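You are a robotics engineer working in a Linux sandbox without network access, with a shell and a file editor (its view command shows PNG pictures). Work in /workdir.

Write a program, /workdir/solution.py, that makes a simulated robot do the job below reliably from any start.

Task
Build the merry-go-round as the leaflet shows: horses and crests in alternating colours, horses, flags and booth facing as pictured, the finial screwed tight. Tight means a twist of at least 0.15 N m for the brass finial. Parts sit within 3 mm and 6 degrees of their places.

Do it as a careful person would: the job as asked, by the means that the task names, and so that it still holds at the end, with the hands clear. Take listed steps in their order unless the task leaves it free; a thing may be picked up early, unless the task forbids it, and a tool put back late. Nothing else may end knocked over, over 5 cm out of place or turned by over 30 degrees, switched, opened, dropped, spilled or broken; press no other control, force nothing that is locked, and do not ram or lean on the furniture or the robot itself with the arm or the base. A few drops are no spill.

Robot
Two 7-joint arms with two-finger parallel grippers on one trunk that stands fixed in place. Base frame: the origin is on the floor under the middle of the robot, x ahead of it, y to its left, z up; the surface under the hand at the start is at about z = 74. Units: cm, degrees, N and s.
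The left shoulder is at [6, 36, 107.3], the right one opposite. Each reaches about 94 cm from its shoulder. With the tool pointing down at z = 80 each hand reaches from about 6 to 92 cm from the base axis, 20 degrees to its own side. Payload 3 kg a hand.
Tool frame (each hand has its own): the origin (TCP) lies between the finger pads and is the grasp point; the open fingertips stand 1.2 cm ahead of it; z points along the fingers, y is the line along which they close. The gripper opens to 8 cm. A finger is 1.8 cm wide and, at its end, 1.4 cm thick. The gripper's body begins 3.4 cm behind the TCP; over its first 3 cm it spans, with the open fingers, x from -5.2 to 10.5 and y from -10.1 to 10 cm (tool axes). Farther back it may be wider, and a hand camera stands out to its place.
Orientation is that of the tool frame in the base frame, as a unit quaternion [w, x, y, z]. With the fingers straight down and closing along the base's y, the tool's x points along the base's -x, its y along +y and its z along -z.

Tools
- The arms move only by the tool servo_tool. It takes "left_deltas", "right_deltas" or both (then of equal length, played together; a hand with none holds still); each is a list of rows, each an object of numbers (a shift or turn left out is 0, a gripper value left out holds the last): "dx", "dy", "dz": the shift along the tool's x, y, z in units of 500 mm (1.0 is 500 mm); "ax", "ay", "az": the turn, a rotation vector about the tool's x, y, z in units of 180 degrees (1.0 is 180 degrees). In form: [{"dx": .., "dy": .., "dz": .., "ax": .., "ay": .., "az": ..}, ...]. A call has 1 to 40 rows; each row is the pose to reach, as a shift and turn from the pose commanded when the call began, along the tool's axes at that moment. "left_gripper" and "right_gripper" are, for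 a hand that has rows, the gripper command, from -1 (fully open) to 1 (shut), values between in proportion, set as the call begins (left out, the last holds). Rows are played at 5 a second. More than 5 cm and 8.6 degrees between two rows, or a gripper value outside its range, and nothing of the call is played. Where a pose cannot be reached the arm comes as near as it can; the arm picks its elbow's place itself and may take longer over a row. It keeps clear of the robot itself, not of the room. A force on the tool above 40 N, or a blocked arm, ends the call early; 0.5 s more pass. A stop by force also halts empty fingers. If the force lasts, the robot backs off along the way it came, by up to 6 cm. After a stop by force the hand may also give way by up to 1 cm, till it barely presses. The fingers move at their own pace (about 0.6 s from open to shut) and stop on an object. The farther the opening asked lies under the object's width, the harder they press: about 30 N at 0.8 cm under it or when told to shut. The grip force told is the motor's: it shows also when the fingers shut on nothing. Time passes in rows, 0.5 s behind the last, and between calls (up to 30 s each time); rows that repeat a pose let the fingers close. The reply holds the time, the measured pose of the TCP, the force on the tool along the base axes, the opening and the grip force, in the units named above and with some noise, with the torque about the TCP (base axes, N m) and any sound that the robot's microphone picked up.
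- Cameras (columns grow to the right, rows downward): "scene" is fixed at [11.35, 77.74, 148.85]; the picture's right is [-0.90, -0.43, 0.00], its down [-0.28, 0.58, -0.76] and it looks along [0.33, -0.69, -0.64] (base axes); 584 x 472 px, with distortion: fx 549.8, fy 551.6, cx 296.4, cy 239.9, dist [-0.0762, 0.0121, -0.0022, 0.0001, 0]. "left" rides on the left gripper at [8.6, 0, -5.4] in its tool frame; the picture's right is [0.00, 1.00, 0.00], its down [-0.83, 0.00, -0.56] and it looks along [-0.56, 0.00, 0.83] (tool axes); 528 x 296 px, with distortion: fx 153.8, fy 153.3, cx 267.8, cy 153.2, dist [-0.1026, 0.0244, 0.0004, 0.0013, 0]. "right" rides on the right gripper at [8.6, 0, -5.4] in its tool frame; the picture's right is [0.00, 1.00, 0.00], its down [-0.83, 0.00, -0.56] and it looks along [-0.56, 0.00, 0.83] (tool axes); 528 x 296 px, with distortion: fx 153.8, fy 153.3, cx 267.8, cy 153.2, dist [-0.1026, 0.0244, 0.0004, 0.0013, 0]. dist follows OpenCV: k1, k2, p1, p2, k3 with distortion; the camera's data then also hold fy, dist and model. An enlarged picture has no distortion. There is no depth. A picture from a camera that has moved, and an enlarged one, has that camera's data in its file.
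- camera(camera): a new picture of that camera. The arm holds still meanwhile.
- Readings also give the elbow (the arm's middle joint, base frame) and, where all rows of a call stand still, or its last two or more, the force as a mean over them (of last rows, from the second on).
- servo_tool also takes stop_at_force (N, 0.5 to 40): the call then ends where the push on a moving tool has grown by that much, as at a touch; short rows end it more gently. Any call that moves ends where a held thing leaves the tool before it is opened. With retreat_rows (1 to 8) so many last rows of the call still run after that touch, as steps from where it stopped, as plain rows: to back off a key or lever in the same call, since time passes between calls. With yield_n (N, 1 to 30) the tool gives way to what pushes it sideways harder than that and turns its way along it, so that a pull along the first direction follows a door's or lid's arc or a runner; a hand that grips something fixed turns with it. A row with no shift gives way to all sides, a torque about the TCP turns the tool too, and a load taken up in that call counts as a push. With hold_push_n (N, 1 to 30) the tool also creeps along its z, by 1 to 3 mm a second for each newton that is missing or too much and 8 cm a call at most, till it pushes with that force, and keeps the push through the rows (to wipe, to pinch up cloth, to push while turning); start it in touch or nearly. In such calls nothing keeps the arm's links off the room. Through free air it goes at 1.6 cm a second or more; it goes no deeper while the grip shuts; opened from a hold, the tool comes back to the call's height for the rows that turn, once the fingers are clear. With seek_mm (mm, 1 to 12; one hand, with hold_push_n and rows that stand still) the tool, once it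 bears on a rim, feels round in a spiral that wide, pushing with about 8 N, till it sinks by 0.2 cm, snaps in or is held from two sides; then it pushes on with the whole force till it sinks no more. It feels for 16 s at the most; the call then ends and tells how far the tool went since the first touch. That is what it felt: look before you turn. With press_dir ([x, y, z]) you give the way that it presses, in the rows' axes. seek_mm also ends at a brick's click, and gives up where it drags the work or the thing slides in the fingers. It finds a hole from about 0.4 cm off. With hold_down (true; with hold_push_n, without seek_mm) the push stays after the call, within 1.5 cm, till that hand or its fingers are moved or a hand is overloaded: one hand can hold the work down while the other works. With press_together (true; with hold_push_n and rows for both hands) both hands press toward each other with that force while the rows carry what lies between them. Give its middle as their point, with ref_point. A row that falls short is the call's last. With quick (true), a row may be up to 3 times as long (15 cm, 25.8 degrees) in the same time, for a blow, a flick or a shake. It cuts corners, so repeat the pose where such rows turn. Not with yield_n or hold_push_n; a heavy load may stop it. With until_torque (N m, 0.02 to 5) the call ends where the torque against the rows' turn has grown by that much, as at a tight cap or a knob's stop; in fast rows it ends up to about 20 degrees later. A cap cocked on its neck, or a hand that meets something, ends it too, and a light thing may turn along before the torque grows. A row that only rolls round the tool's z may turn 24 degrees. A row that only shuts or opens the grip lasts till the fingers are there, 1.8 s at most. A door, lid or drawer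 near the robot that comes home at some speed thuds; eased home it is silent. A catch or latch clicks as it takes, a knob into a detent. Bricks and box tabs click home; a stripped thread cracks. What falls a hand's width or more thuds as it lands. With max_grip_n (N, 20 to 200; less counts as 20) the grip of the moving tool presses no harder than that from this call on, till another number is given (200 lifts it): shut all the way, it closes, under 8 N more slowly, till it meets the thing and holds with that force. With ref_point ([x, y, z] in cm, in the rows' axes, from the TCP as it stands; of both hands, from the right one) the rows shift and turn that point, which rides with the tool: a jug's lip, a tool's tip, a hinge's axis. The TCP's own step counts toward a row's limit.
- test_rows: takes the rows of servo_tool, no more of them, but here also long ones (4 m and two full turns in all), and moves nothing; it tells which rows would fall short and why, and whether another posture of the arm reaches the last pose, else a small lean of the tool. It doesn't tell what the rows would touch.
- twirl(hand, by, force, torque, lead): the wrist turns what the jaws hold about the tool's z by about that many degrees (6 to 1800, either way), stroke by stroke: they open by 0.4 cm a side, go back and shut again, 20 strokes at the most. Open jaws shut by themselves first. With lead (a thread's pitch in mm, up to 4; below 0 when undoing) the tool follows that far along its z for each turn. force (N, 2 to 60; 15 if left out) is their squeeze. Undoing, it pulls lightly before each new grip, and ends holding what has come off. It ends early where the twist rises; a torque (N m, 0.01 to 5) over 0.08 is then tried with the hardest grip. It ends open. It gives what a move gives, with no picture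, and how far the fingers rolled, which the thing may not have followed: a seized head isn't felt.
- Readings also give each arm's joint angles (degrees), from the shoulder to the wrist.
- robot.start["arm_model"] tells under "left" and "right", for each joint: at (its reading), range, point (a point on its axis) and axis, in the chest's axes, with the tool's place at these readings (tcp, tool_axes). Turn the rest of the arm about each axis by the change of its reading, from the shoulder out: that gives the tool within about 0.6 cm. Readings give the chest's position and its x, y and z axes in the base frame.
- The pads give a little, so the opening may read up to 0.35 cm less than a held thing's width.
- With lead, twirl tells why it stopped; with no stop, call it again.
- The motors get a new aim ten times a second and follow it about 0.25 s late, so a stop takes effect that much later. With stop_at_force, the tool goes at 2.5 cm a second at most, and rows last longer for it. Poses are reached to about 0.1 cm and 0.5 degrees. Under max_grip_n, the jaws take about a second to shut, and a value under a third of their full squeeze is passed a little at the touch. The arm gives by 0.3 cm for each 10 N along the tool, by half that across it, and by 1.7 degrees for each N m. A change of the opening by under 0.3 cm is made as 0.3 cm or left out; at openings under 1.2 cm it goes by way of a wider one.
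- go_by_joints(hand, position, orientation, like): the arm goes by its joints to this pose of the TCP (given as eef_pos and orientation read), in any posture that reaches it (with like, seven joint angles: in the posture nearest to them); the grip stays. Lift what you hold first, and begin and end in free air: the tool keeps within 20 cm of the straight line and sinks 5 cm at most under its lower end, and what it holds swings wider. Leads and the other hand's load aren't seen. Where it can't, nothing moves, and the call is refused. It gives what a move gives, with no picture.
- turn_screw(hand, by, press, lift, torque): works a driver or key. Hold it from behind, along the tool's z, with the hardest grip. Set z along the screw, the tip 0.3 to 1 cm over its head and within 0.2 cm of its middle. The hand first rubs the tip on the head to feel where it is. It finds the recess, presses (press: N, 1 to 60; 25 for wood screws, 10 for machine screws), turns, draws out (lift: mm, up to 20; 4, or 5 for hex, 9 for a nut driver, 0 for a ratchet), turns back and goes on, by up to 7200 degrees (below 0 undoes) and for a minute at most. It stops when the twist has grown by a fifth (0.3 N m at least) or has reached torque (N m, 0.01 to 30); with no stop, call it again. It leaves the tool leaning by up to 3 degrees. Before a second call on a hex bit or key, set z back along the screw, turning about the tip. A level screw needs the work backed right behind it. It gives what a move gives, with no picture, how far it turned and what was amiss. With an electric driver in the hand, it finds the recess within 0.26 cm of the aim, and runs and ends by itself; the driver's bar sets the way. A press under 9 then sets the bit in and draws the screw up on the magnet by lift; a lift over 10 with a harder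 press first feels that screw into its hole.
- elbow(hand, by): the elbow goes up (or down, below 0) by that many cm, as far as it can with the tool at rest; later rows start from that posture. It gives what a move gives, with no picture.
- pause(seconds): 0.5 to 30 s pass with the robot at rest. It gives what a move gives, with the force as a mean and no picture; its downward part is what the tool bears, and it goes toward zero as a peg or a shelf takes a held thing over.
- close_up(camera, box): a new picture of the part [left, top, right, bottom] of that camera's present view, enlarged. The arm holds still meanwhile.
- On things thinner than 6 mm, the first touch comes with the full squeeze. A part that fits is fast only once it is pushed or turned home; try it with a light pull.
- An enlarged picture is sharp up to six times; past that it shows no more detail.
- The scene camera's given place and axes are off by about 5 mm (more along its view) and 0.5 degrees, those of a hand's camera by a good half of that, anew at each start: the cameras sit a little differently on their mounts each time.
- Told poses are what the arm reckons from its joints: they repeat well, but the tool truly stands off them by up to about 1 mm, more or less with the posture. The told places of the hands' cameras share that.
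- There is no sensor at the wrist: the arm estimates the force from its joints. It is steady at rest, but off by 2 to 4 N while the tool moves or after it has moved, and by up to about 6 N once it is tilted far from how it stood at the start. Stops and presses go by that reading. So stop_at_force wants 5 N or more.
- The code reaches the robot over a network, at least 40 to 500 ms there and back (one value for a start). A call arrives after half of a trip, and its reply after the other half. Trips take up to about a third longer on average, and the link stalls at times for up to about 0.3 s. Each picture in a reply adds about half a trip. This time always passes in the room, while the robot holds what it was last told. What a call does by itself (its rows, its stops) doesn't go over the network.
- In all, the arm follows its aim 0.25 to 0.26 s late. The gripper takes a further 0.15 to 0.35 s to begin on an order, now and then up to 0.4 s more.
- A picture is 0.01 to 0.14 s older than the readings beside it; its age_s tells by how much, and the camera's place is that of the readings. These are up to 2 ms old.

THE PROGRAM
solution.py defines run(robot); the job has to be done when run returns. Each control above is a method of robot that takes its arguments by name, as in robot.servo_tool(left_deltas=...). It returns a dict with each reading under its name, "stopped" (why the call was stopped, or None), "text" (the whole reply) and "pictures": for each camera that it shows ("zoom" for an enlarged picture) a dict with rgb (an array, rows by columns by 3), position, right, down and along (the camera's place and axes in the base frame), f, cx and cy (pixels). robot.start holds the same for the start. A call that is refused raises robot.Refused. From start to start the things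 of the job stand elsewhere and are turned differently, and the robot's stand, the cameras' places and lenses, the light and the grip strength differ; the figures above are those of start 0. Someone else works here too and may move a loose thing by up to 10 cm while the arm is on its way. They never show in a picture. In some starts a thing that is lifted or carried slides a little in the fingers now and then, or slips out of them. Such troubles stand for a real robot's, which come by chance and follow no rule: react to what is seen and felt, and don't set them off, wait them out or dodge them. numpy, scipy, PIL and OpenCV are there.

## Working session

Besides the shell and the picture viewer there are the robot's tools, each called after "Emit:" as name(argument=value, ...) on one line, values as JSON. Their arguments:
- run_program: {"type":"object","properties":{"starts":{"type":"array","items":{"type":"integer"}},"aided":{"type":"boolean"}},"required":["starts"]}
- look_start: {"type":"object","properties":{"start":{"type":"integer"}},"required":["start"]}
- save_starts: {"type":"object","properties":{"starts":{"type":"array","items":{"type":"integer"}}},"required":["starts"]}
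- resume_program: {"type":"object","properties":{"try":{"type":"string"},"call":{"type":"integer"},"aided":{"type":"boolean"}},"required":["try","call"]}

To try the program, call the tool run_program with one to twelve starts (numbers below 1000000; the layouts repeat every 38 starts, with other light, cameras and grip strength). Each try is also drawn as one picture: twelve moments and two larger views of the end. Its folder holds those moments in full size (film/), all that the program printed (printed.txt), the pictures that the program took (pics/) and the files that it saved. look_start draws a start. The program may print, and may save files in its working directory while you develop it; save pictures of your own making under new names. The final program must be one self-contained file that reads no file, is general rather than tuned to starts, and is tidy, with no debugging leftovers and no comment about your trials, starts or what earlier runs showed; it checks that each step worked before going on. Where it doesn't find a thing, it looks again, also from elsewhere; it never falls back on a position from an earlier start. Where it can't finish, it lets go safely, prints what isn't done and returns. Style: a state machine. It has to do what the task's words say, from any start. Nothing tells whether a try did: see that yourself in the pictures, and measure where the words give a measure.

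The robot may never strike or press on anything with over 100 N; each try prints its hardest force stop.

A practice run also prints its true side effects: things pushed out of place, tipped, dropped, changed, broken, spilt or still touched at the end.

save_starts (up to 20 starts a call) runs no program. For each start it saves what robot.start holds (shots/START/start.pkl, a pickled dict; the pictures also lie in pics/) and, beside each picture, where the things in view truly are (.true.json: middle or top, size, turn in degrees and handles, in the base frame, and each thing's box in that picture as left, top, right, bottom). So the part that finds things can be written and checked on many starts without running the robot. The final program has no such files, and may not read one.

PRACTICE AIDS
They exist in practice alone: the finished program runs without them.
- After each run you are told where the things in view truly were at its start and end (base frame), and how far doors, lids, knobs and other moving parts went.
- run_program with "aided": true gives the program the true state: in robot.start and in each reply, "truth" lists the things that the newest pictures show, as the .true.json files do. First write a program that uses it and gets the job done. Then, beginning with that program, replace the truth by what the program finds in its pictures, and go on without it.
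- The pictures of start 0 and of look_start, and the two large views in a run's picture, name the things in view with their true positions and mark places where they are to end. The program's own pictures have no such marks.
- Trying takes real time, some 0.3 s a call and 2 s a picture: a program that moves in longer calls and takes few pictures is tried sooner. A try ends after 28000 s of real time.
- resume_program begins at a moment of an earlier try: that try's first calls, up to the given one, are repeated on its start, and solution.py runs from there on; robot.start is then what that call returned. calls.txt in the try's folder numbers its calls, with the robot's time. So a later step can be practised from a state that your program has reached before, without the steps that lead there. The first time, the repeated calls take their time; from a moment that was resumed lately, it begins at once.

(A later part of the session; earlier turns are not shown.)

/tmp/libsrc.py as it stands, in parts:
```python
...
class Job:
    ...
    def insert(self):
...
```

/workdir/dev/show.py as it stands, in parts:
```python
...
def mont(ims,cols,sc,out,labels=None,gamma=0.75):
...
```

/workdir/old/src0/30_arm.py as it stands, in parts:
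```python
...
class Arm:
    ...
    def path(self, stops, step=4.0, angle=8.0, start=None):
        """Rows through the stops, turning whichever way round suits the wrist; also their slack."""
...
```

View /workdir/pics/e1.png

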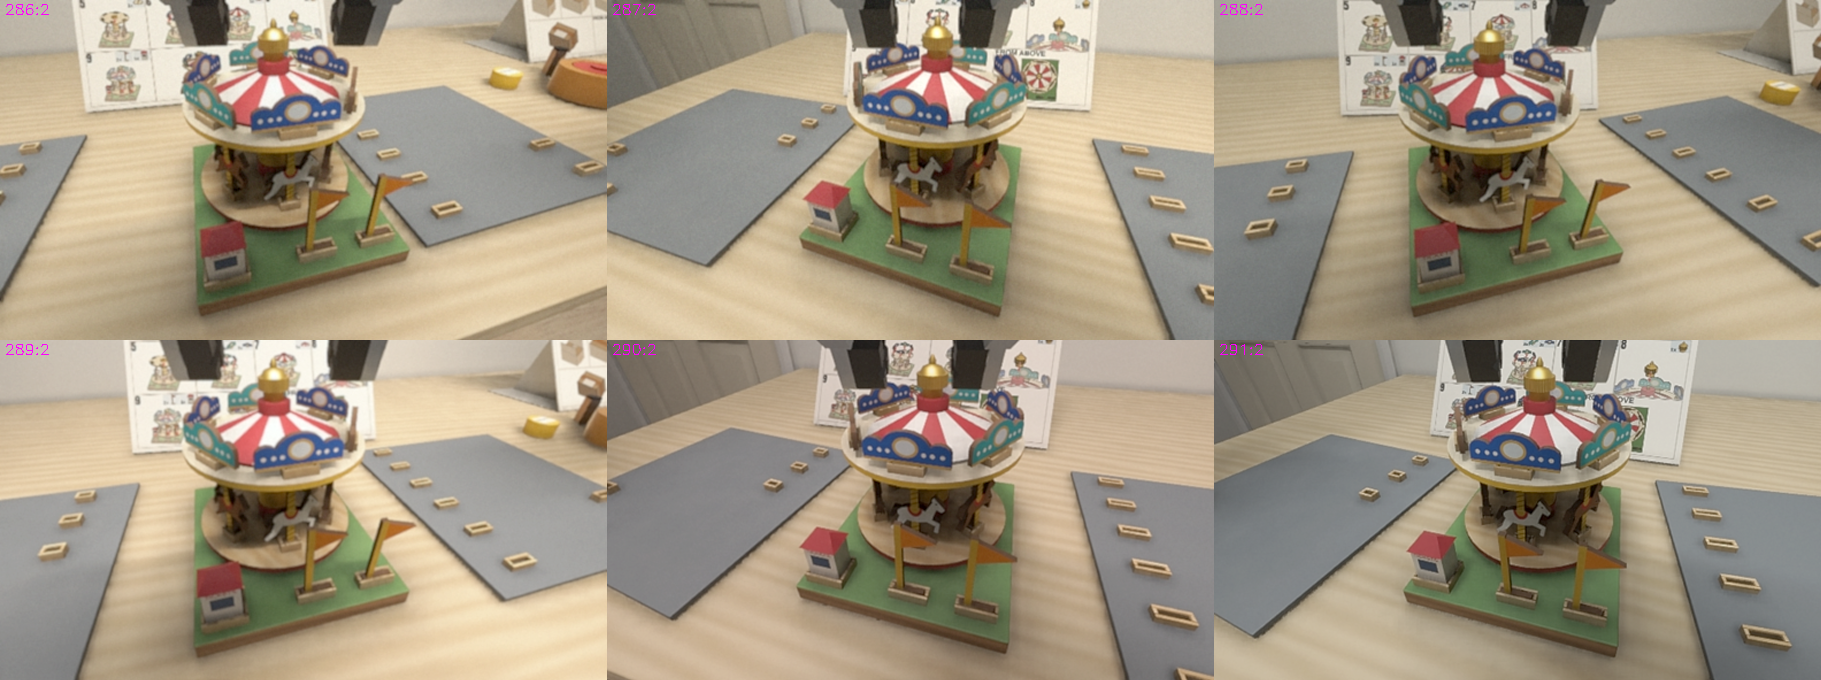

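View /workdir/pics/e2.png

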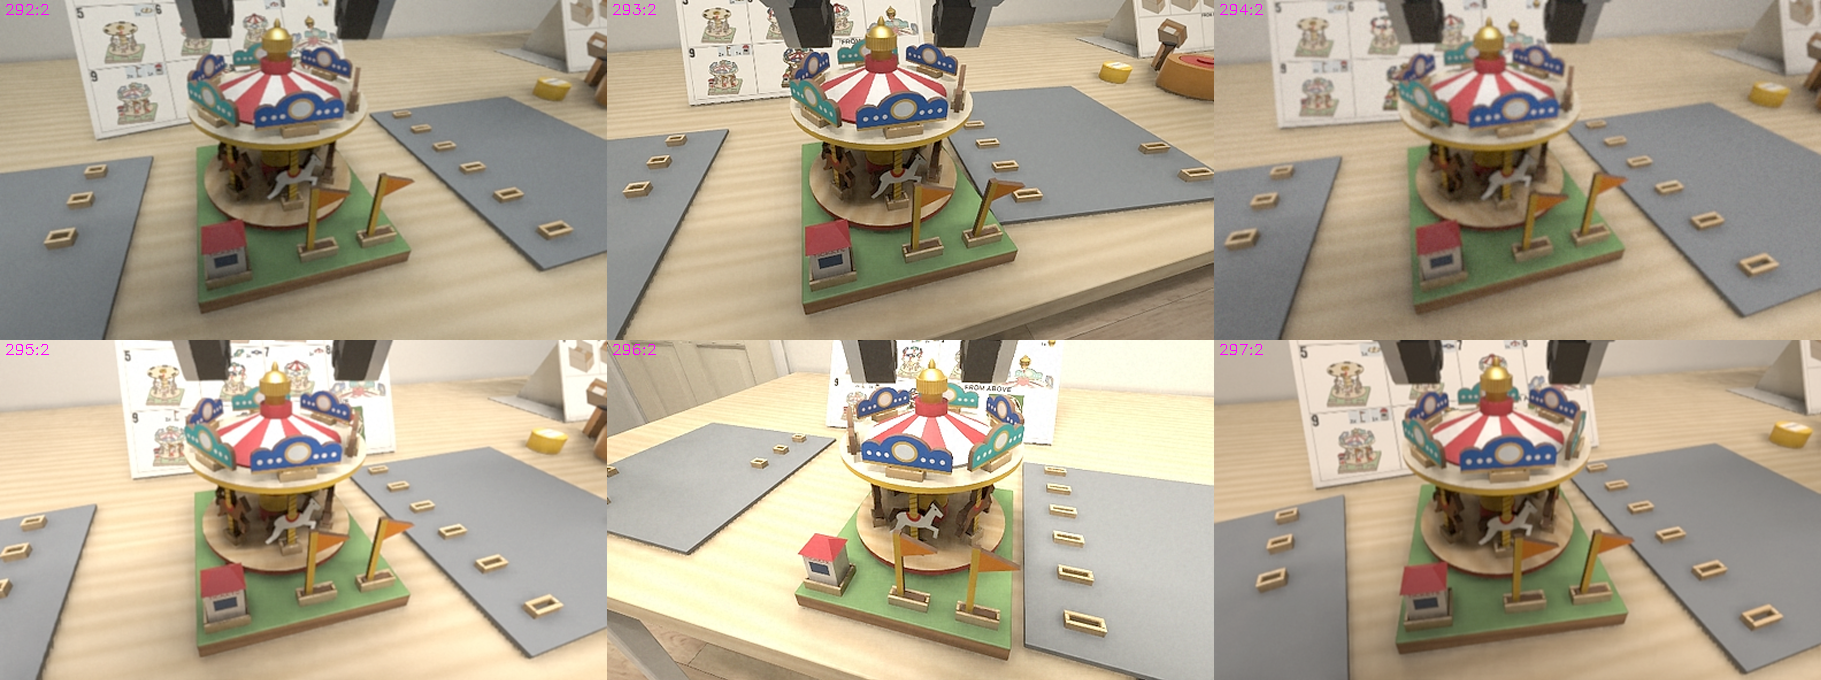

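```bash
cd /workdir && for s in 286 287 288; do echo == $s; grep ' camera' runs/054_start$s/calls.txt | awk '{printf "%s(%ss) ", $1,$2}'; echo; cat runs/054_start$s/printed.txt | tail -5; done; ls runs/054_start286/pics | head -8; cat dev/show.py | head -30
```

```text
== 286
28(56.0s) 32(61.4s) 36(66.8s) 40(72.6s) 47(88.6s) 51(94.0s) 55(99.3s) 59(105.3s) 373(802.8s) 377(808.4s) 381(813.8s) 385(819.6s) 
The merry-go-round is built and its finial is tight.
== 287
28(40.4s) 32(44.0s) 36(47.5s) 40(51.4s) 46(58.7s) 50(62.3s) 54(65.8s) 58(69.8s) 64(107.5s) 68(111.0s) 72(114.5s) 76(118.5s) 86(157.9s) 90(161.4s) 94(164.9s) 98(168.9s) 102(200.3s) 106(203.8s) 110(207.4s) 114(211.2s) 
The merry-go-round is built and its finial is tight.
== 288
28(42.2s) 32(46.2s) 36(50.3s) 40(54.8s) 46(63.2s) 50(67.3s) 54(71.3s) 58(76.0s) 
The merry-go-round is built and its finial is tight.
000_left.json
000_left.png
000_right.json
000_right.png
000_scene.json
000_scene.png
007_zoom.json
007_zoom.png
import sys,pickle,cv2,numpy as np
def mont(ims,cols,sc,out,labels=None,gamma=0.75):
    ims=[cv2.resize(i,None,fx=sc,fy=sc,interpolation=cv2.INTER_CUBIC) for i in ims]
    h=max(i.shape[0] for i in ims); w=max(i.shape[1] for i in ims)
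    W=np.zeros((h*((len(ims)+cols-1)//cols),w*cols,3),np.uint8)
    for k,i in enumerate(ims):
        i=(255*(i/255.)**gamma).astype(np.uint8).copy()
        if labels: cv2.putText(i,str(labels[k]),(4,14),0,0.5,(255,0,255),1)
        W[k//cols*h:k//cols*h+i.shape[0],k%cols*w:k%cols*w+i.shape[1]]=i
    cv2.imwrite(out,W[:,:,::-1])
if __name__=='__main__':
    D=pickle.load(open(sys.argv[1],'rb')); idx=[int(a) for a in sys.argv[4:]]
    mont([D[i]['pic']['rgb'][::-1,::-1] for i in idx],int(sys.argv[2]),float(sys.argv[3]),'pics/a.png',idx)
```

```bash
cd /workdir && cat > dev/around.py <<'EOF'
"""around.py RUN START call0 call1 out: pictures taken between two calls"""
import sys,glob,os,cv2
sys.path.insert(0,'/workdir/dev')
from show import mont
d='/workdir/runs/%s_start%s/'%(sys.argv[1],sys.argv[2])
calls=[l.split() for l in open(d+'calls.txt')]
pc=[(int(c[0]),c[1],c[3]) for c in calls if c[3] in('camera','close_up')]
fs=sorted([f for f in glob.glob(d+'pics/*.png') if not os.path.basename(f).startswith('000_')],key=lambda f:int(os.path.basename(f).split('_')[0]))
print(len(pc),len(fs))
ims=[];lab=[]
for (n,t,k),f in zip(pc,fs):
    if int(sys.argv[3])<=n<=int(sys.argv[4]):
        im=cv2.imread(f)[::-1,::-1,::-1]
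        im=cv2.resize(im,(440,int(440*im.shape[0]/im.shape[1])))
        ims.append(im[:300]);lab.append('%d %ss %s'%(n,t,k))
mont(ims,4,1.0,sys.argv[5],lab)
EOF
python dev/around.py 054 286 345 420 pics/f1.png; python dev/around.py 054 287 60 150 pics/f2.png; sed -n 355,375p runs/054_start286/calls.txt | tr '\n' ';'
```

```text
212 212
250 250
355 770.4 s servo_tool;356 773.5 s servo_tool;357 774.0 s close_up;358 775.5 s test_rows;359 779.8 s servo_tool;360 780.3 s close_up;361 784.7 s servo_tool;362 785.2 s close_up;363 787.6 s servo_tool;364 790.1 s servo_tool;365 792.1 s servo_tool;366 792.6 s close_up;367 793.6 s test_rows;368 795.3 s servo_tool;369 797.4 s servo_tool;370 797.9 s test_rows;371 801.5 s servo_tool;372 802.0 s close_up;373 802.8 s camera;374 803.5 s test_rows;375 806.9 s servo_tool;
```

View /workdir/pics/f1.png

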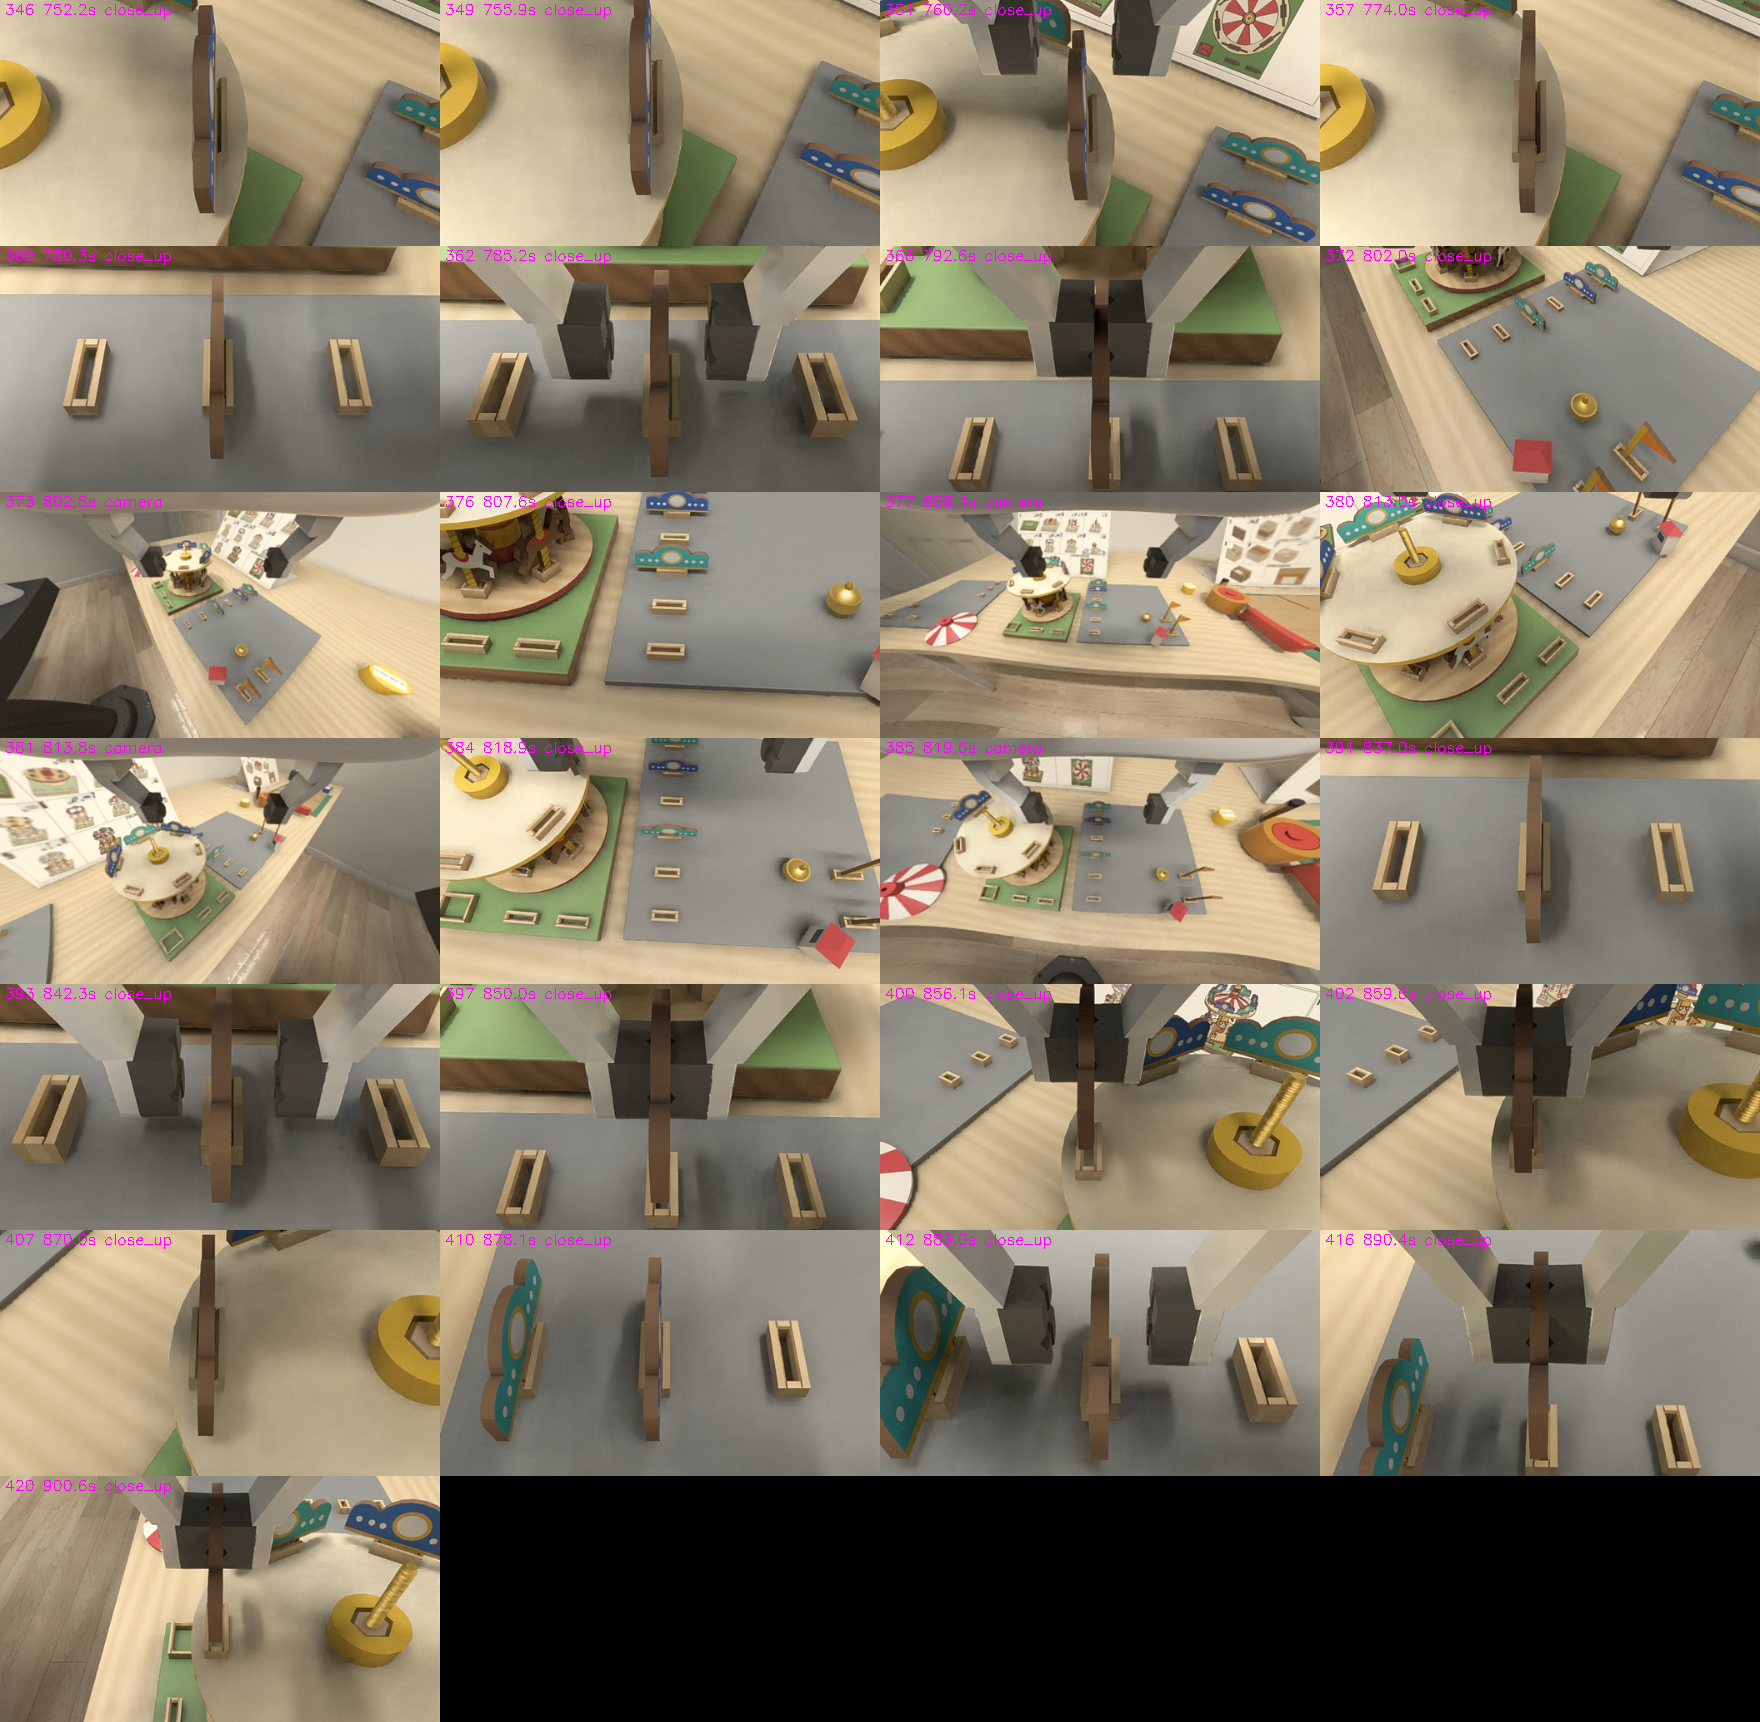

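View /workdir/pics/f2.png

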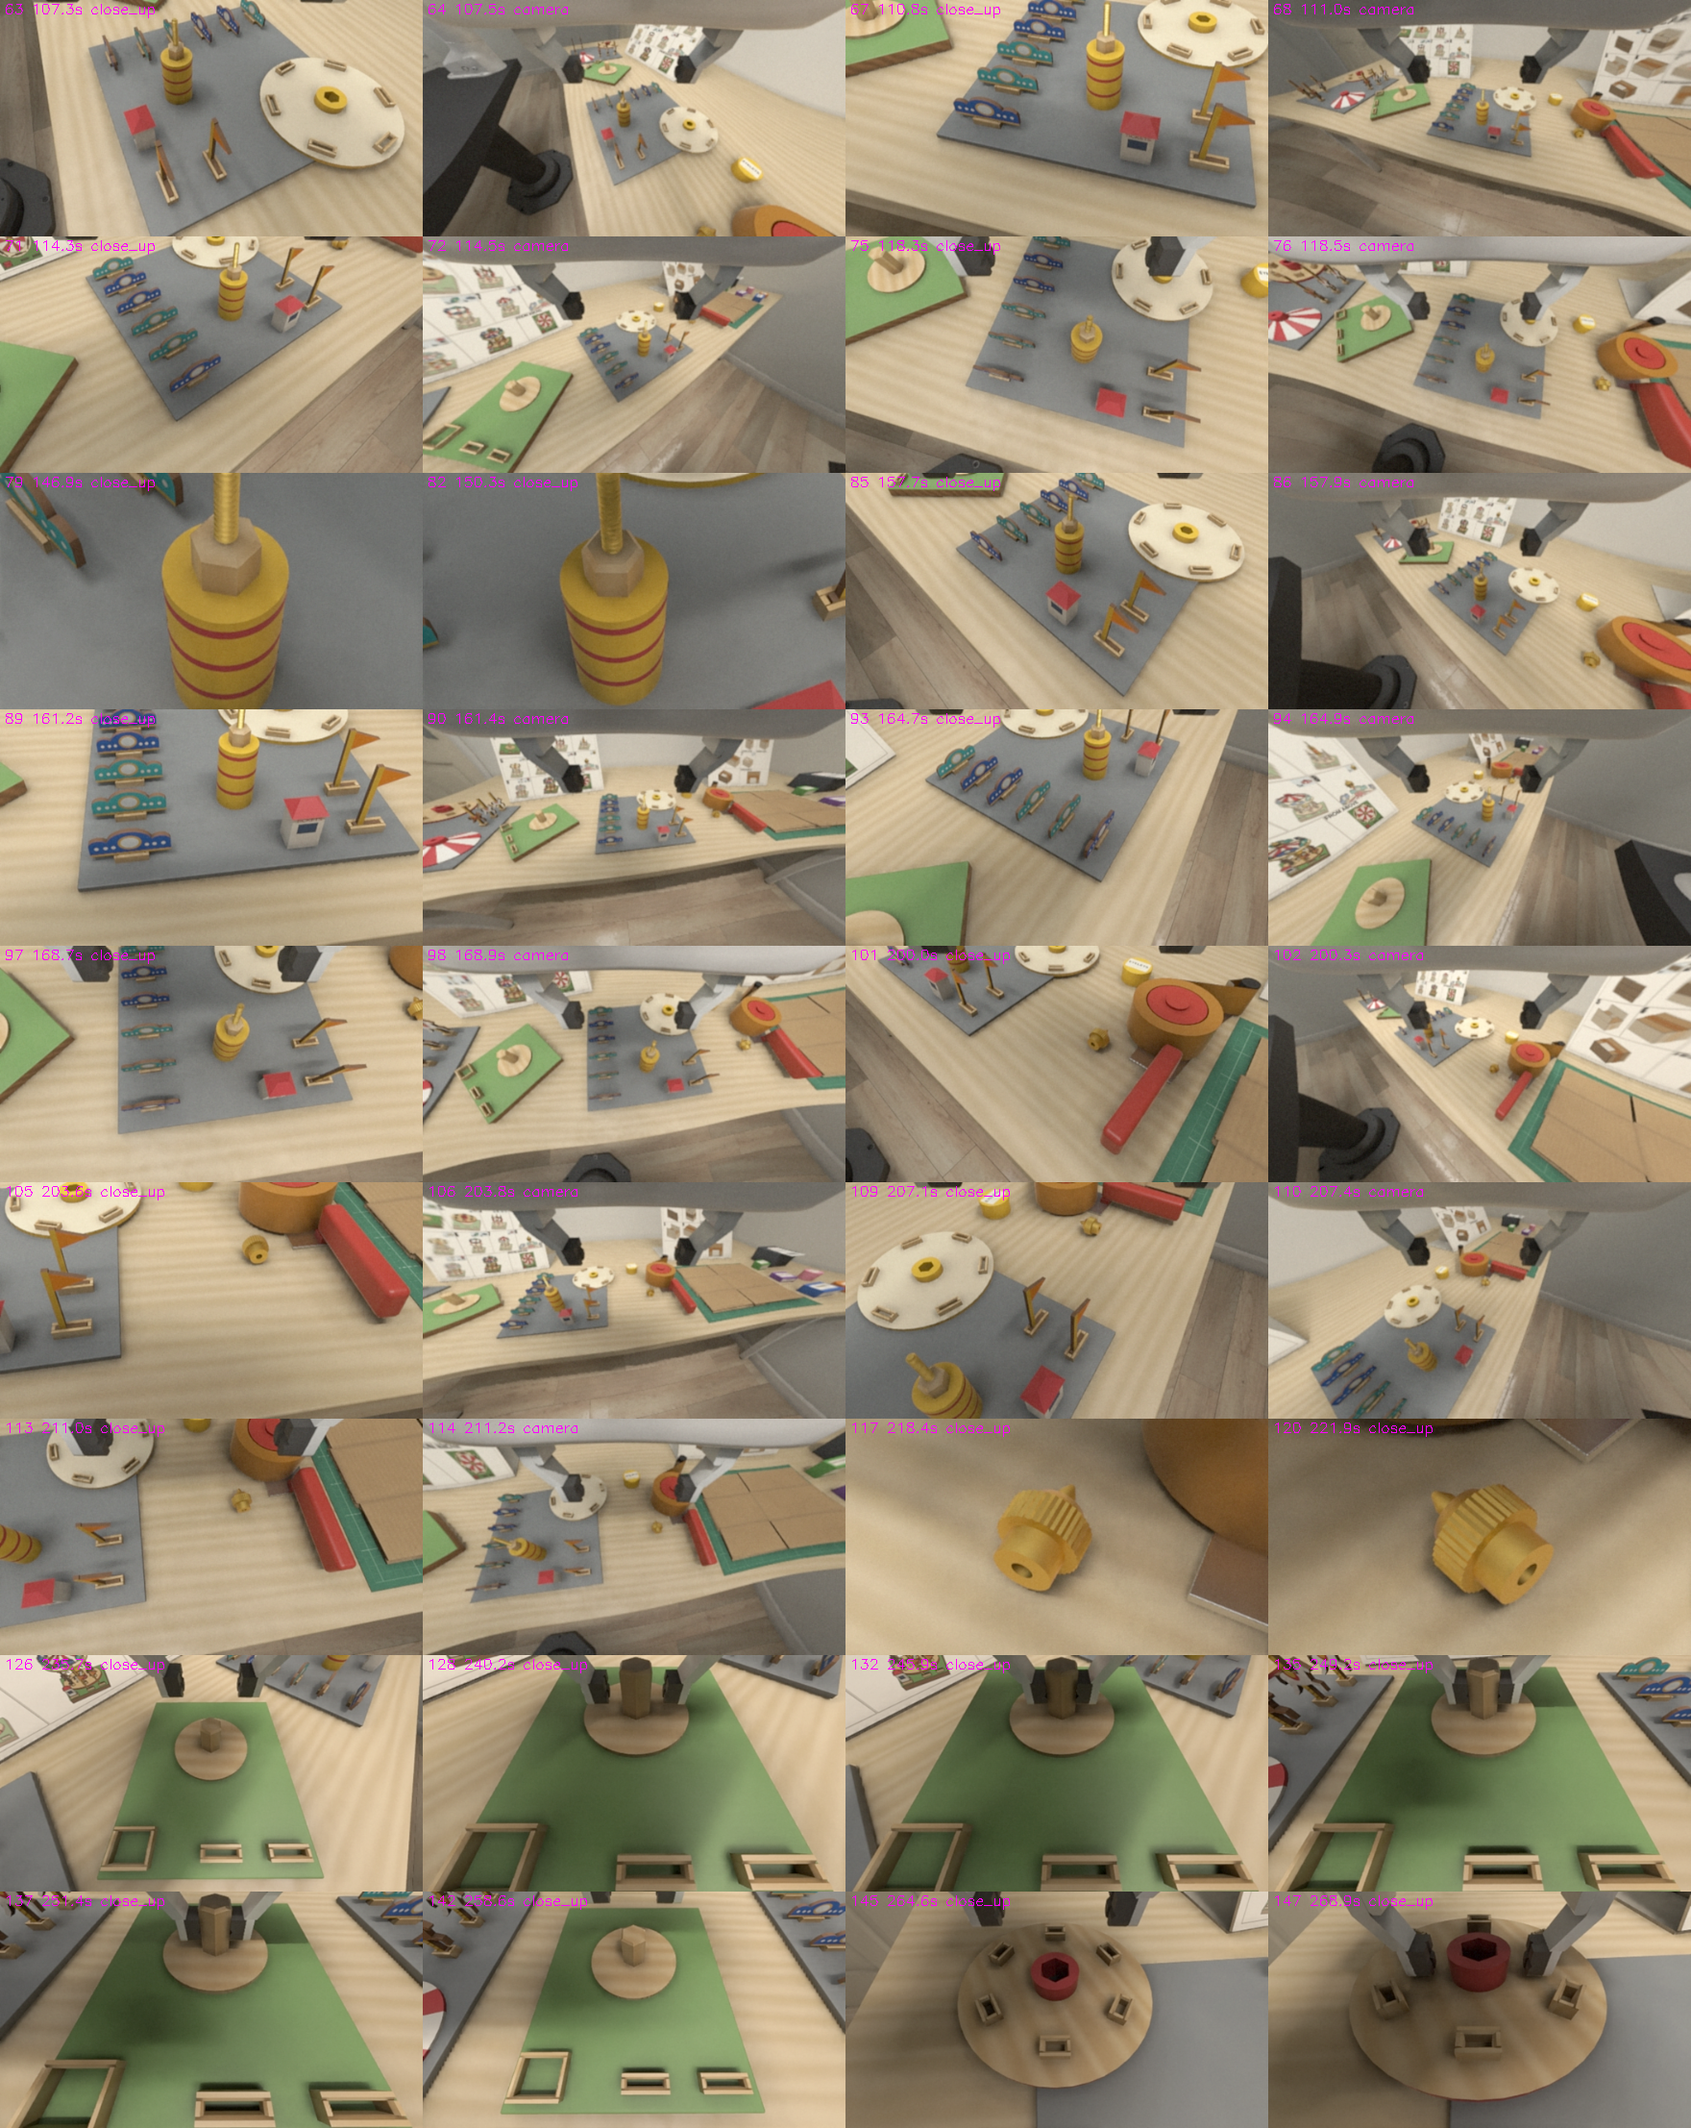

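```bash
cd /workdir && python dev/around.py 054 287 1 60 pics/f2.png; python - <<'EOF'
import cv2
d='/workdir/runs/054_start287/pics/'
a=cv2.imread(d+'000_scene.png');b=cv2.imread(d+'000_right.png')
import numpy as np
a=cv2.resize(a,None,fx=1.5,fy=1.5);b=cv2.resize(b,None,fx=1.7,fy=1.7)
W=np.zeros((a.shape[0],a.shape[1]+b.shape[1],3),np.uint8);W[:,:a.shape[1]]=a;W[:b.shape[0],a.shape[1]:]=b[::-1,::-1]
cv2.imwrite('/workdir/pics/f1.png',W)
EOF
```

```text
250 250
```

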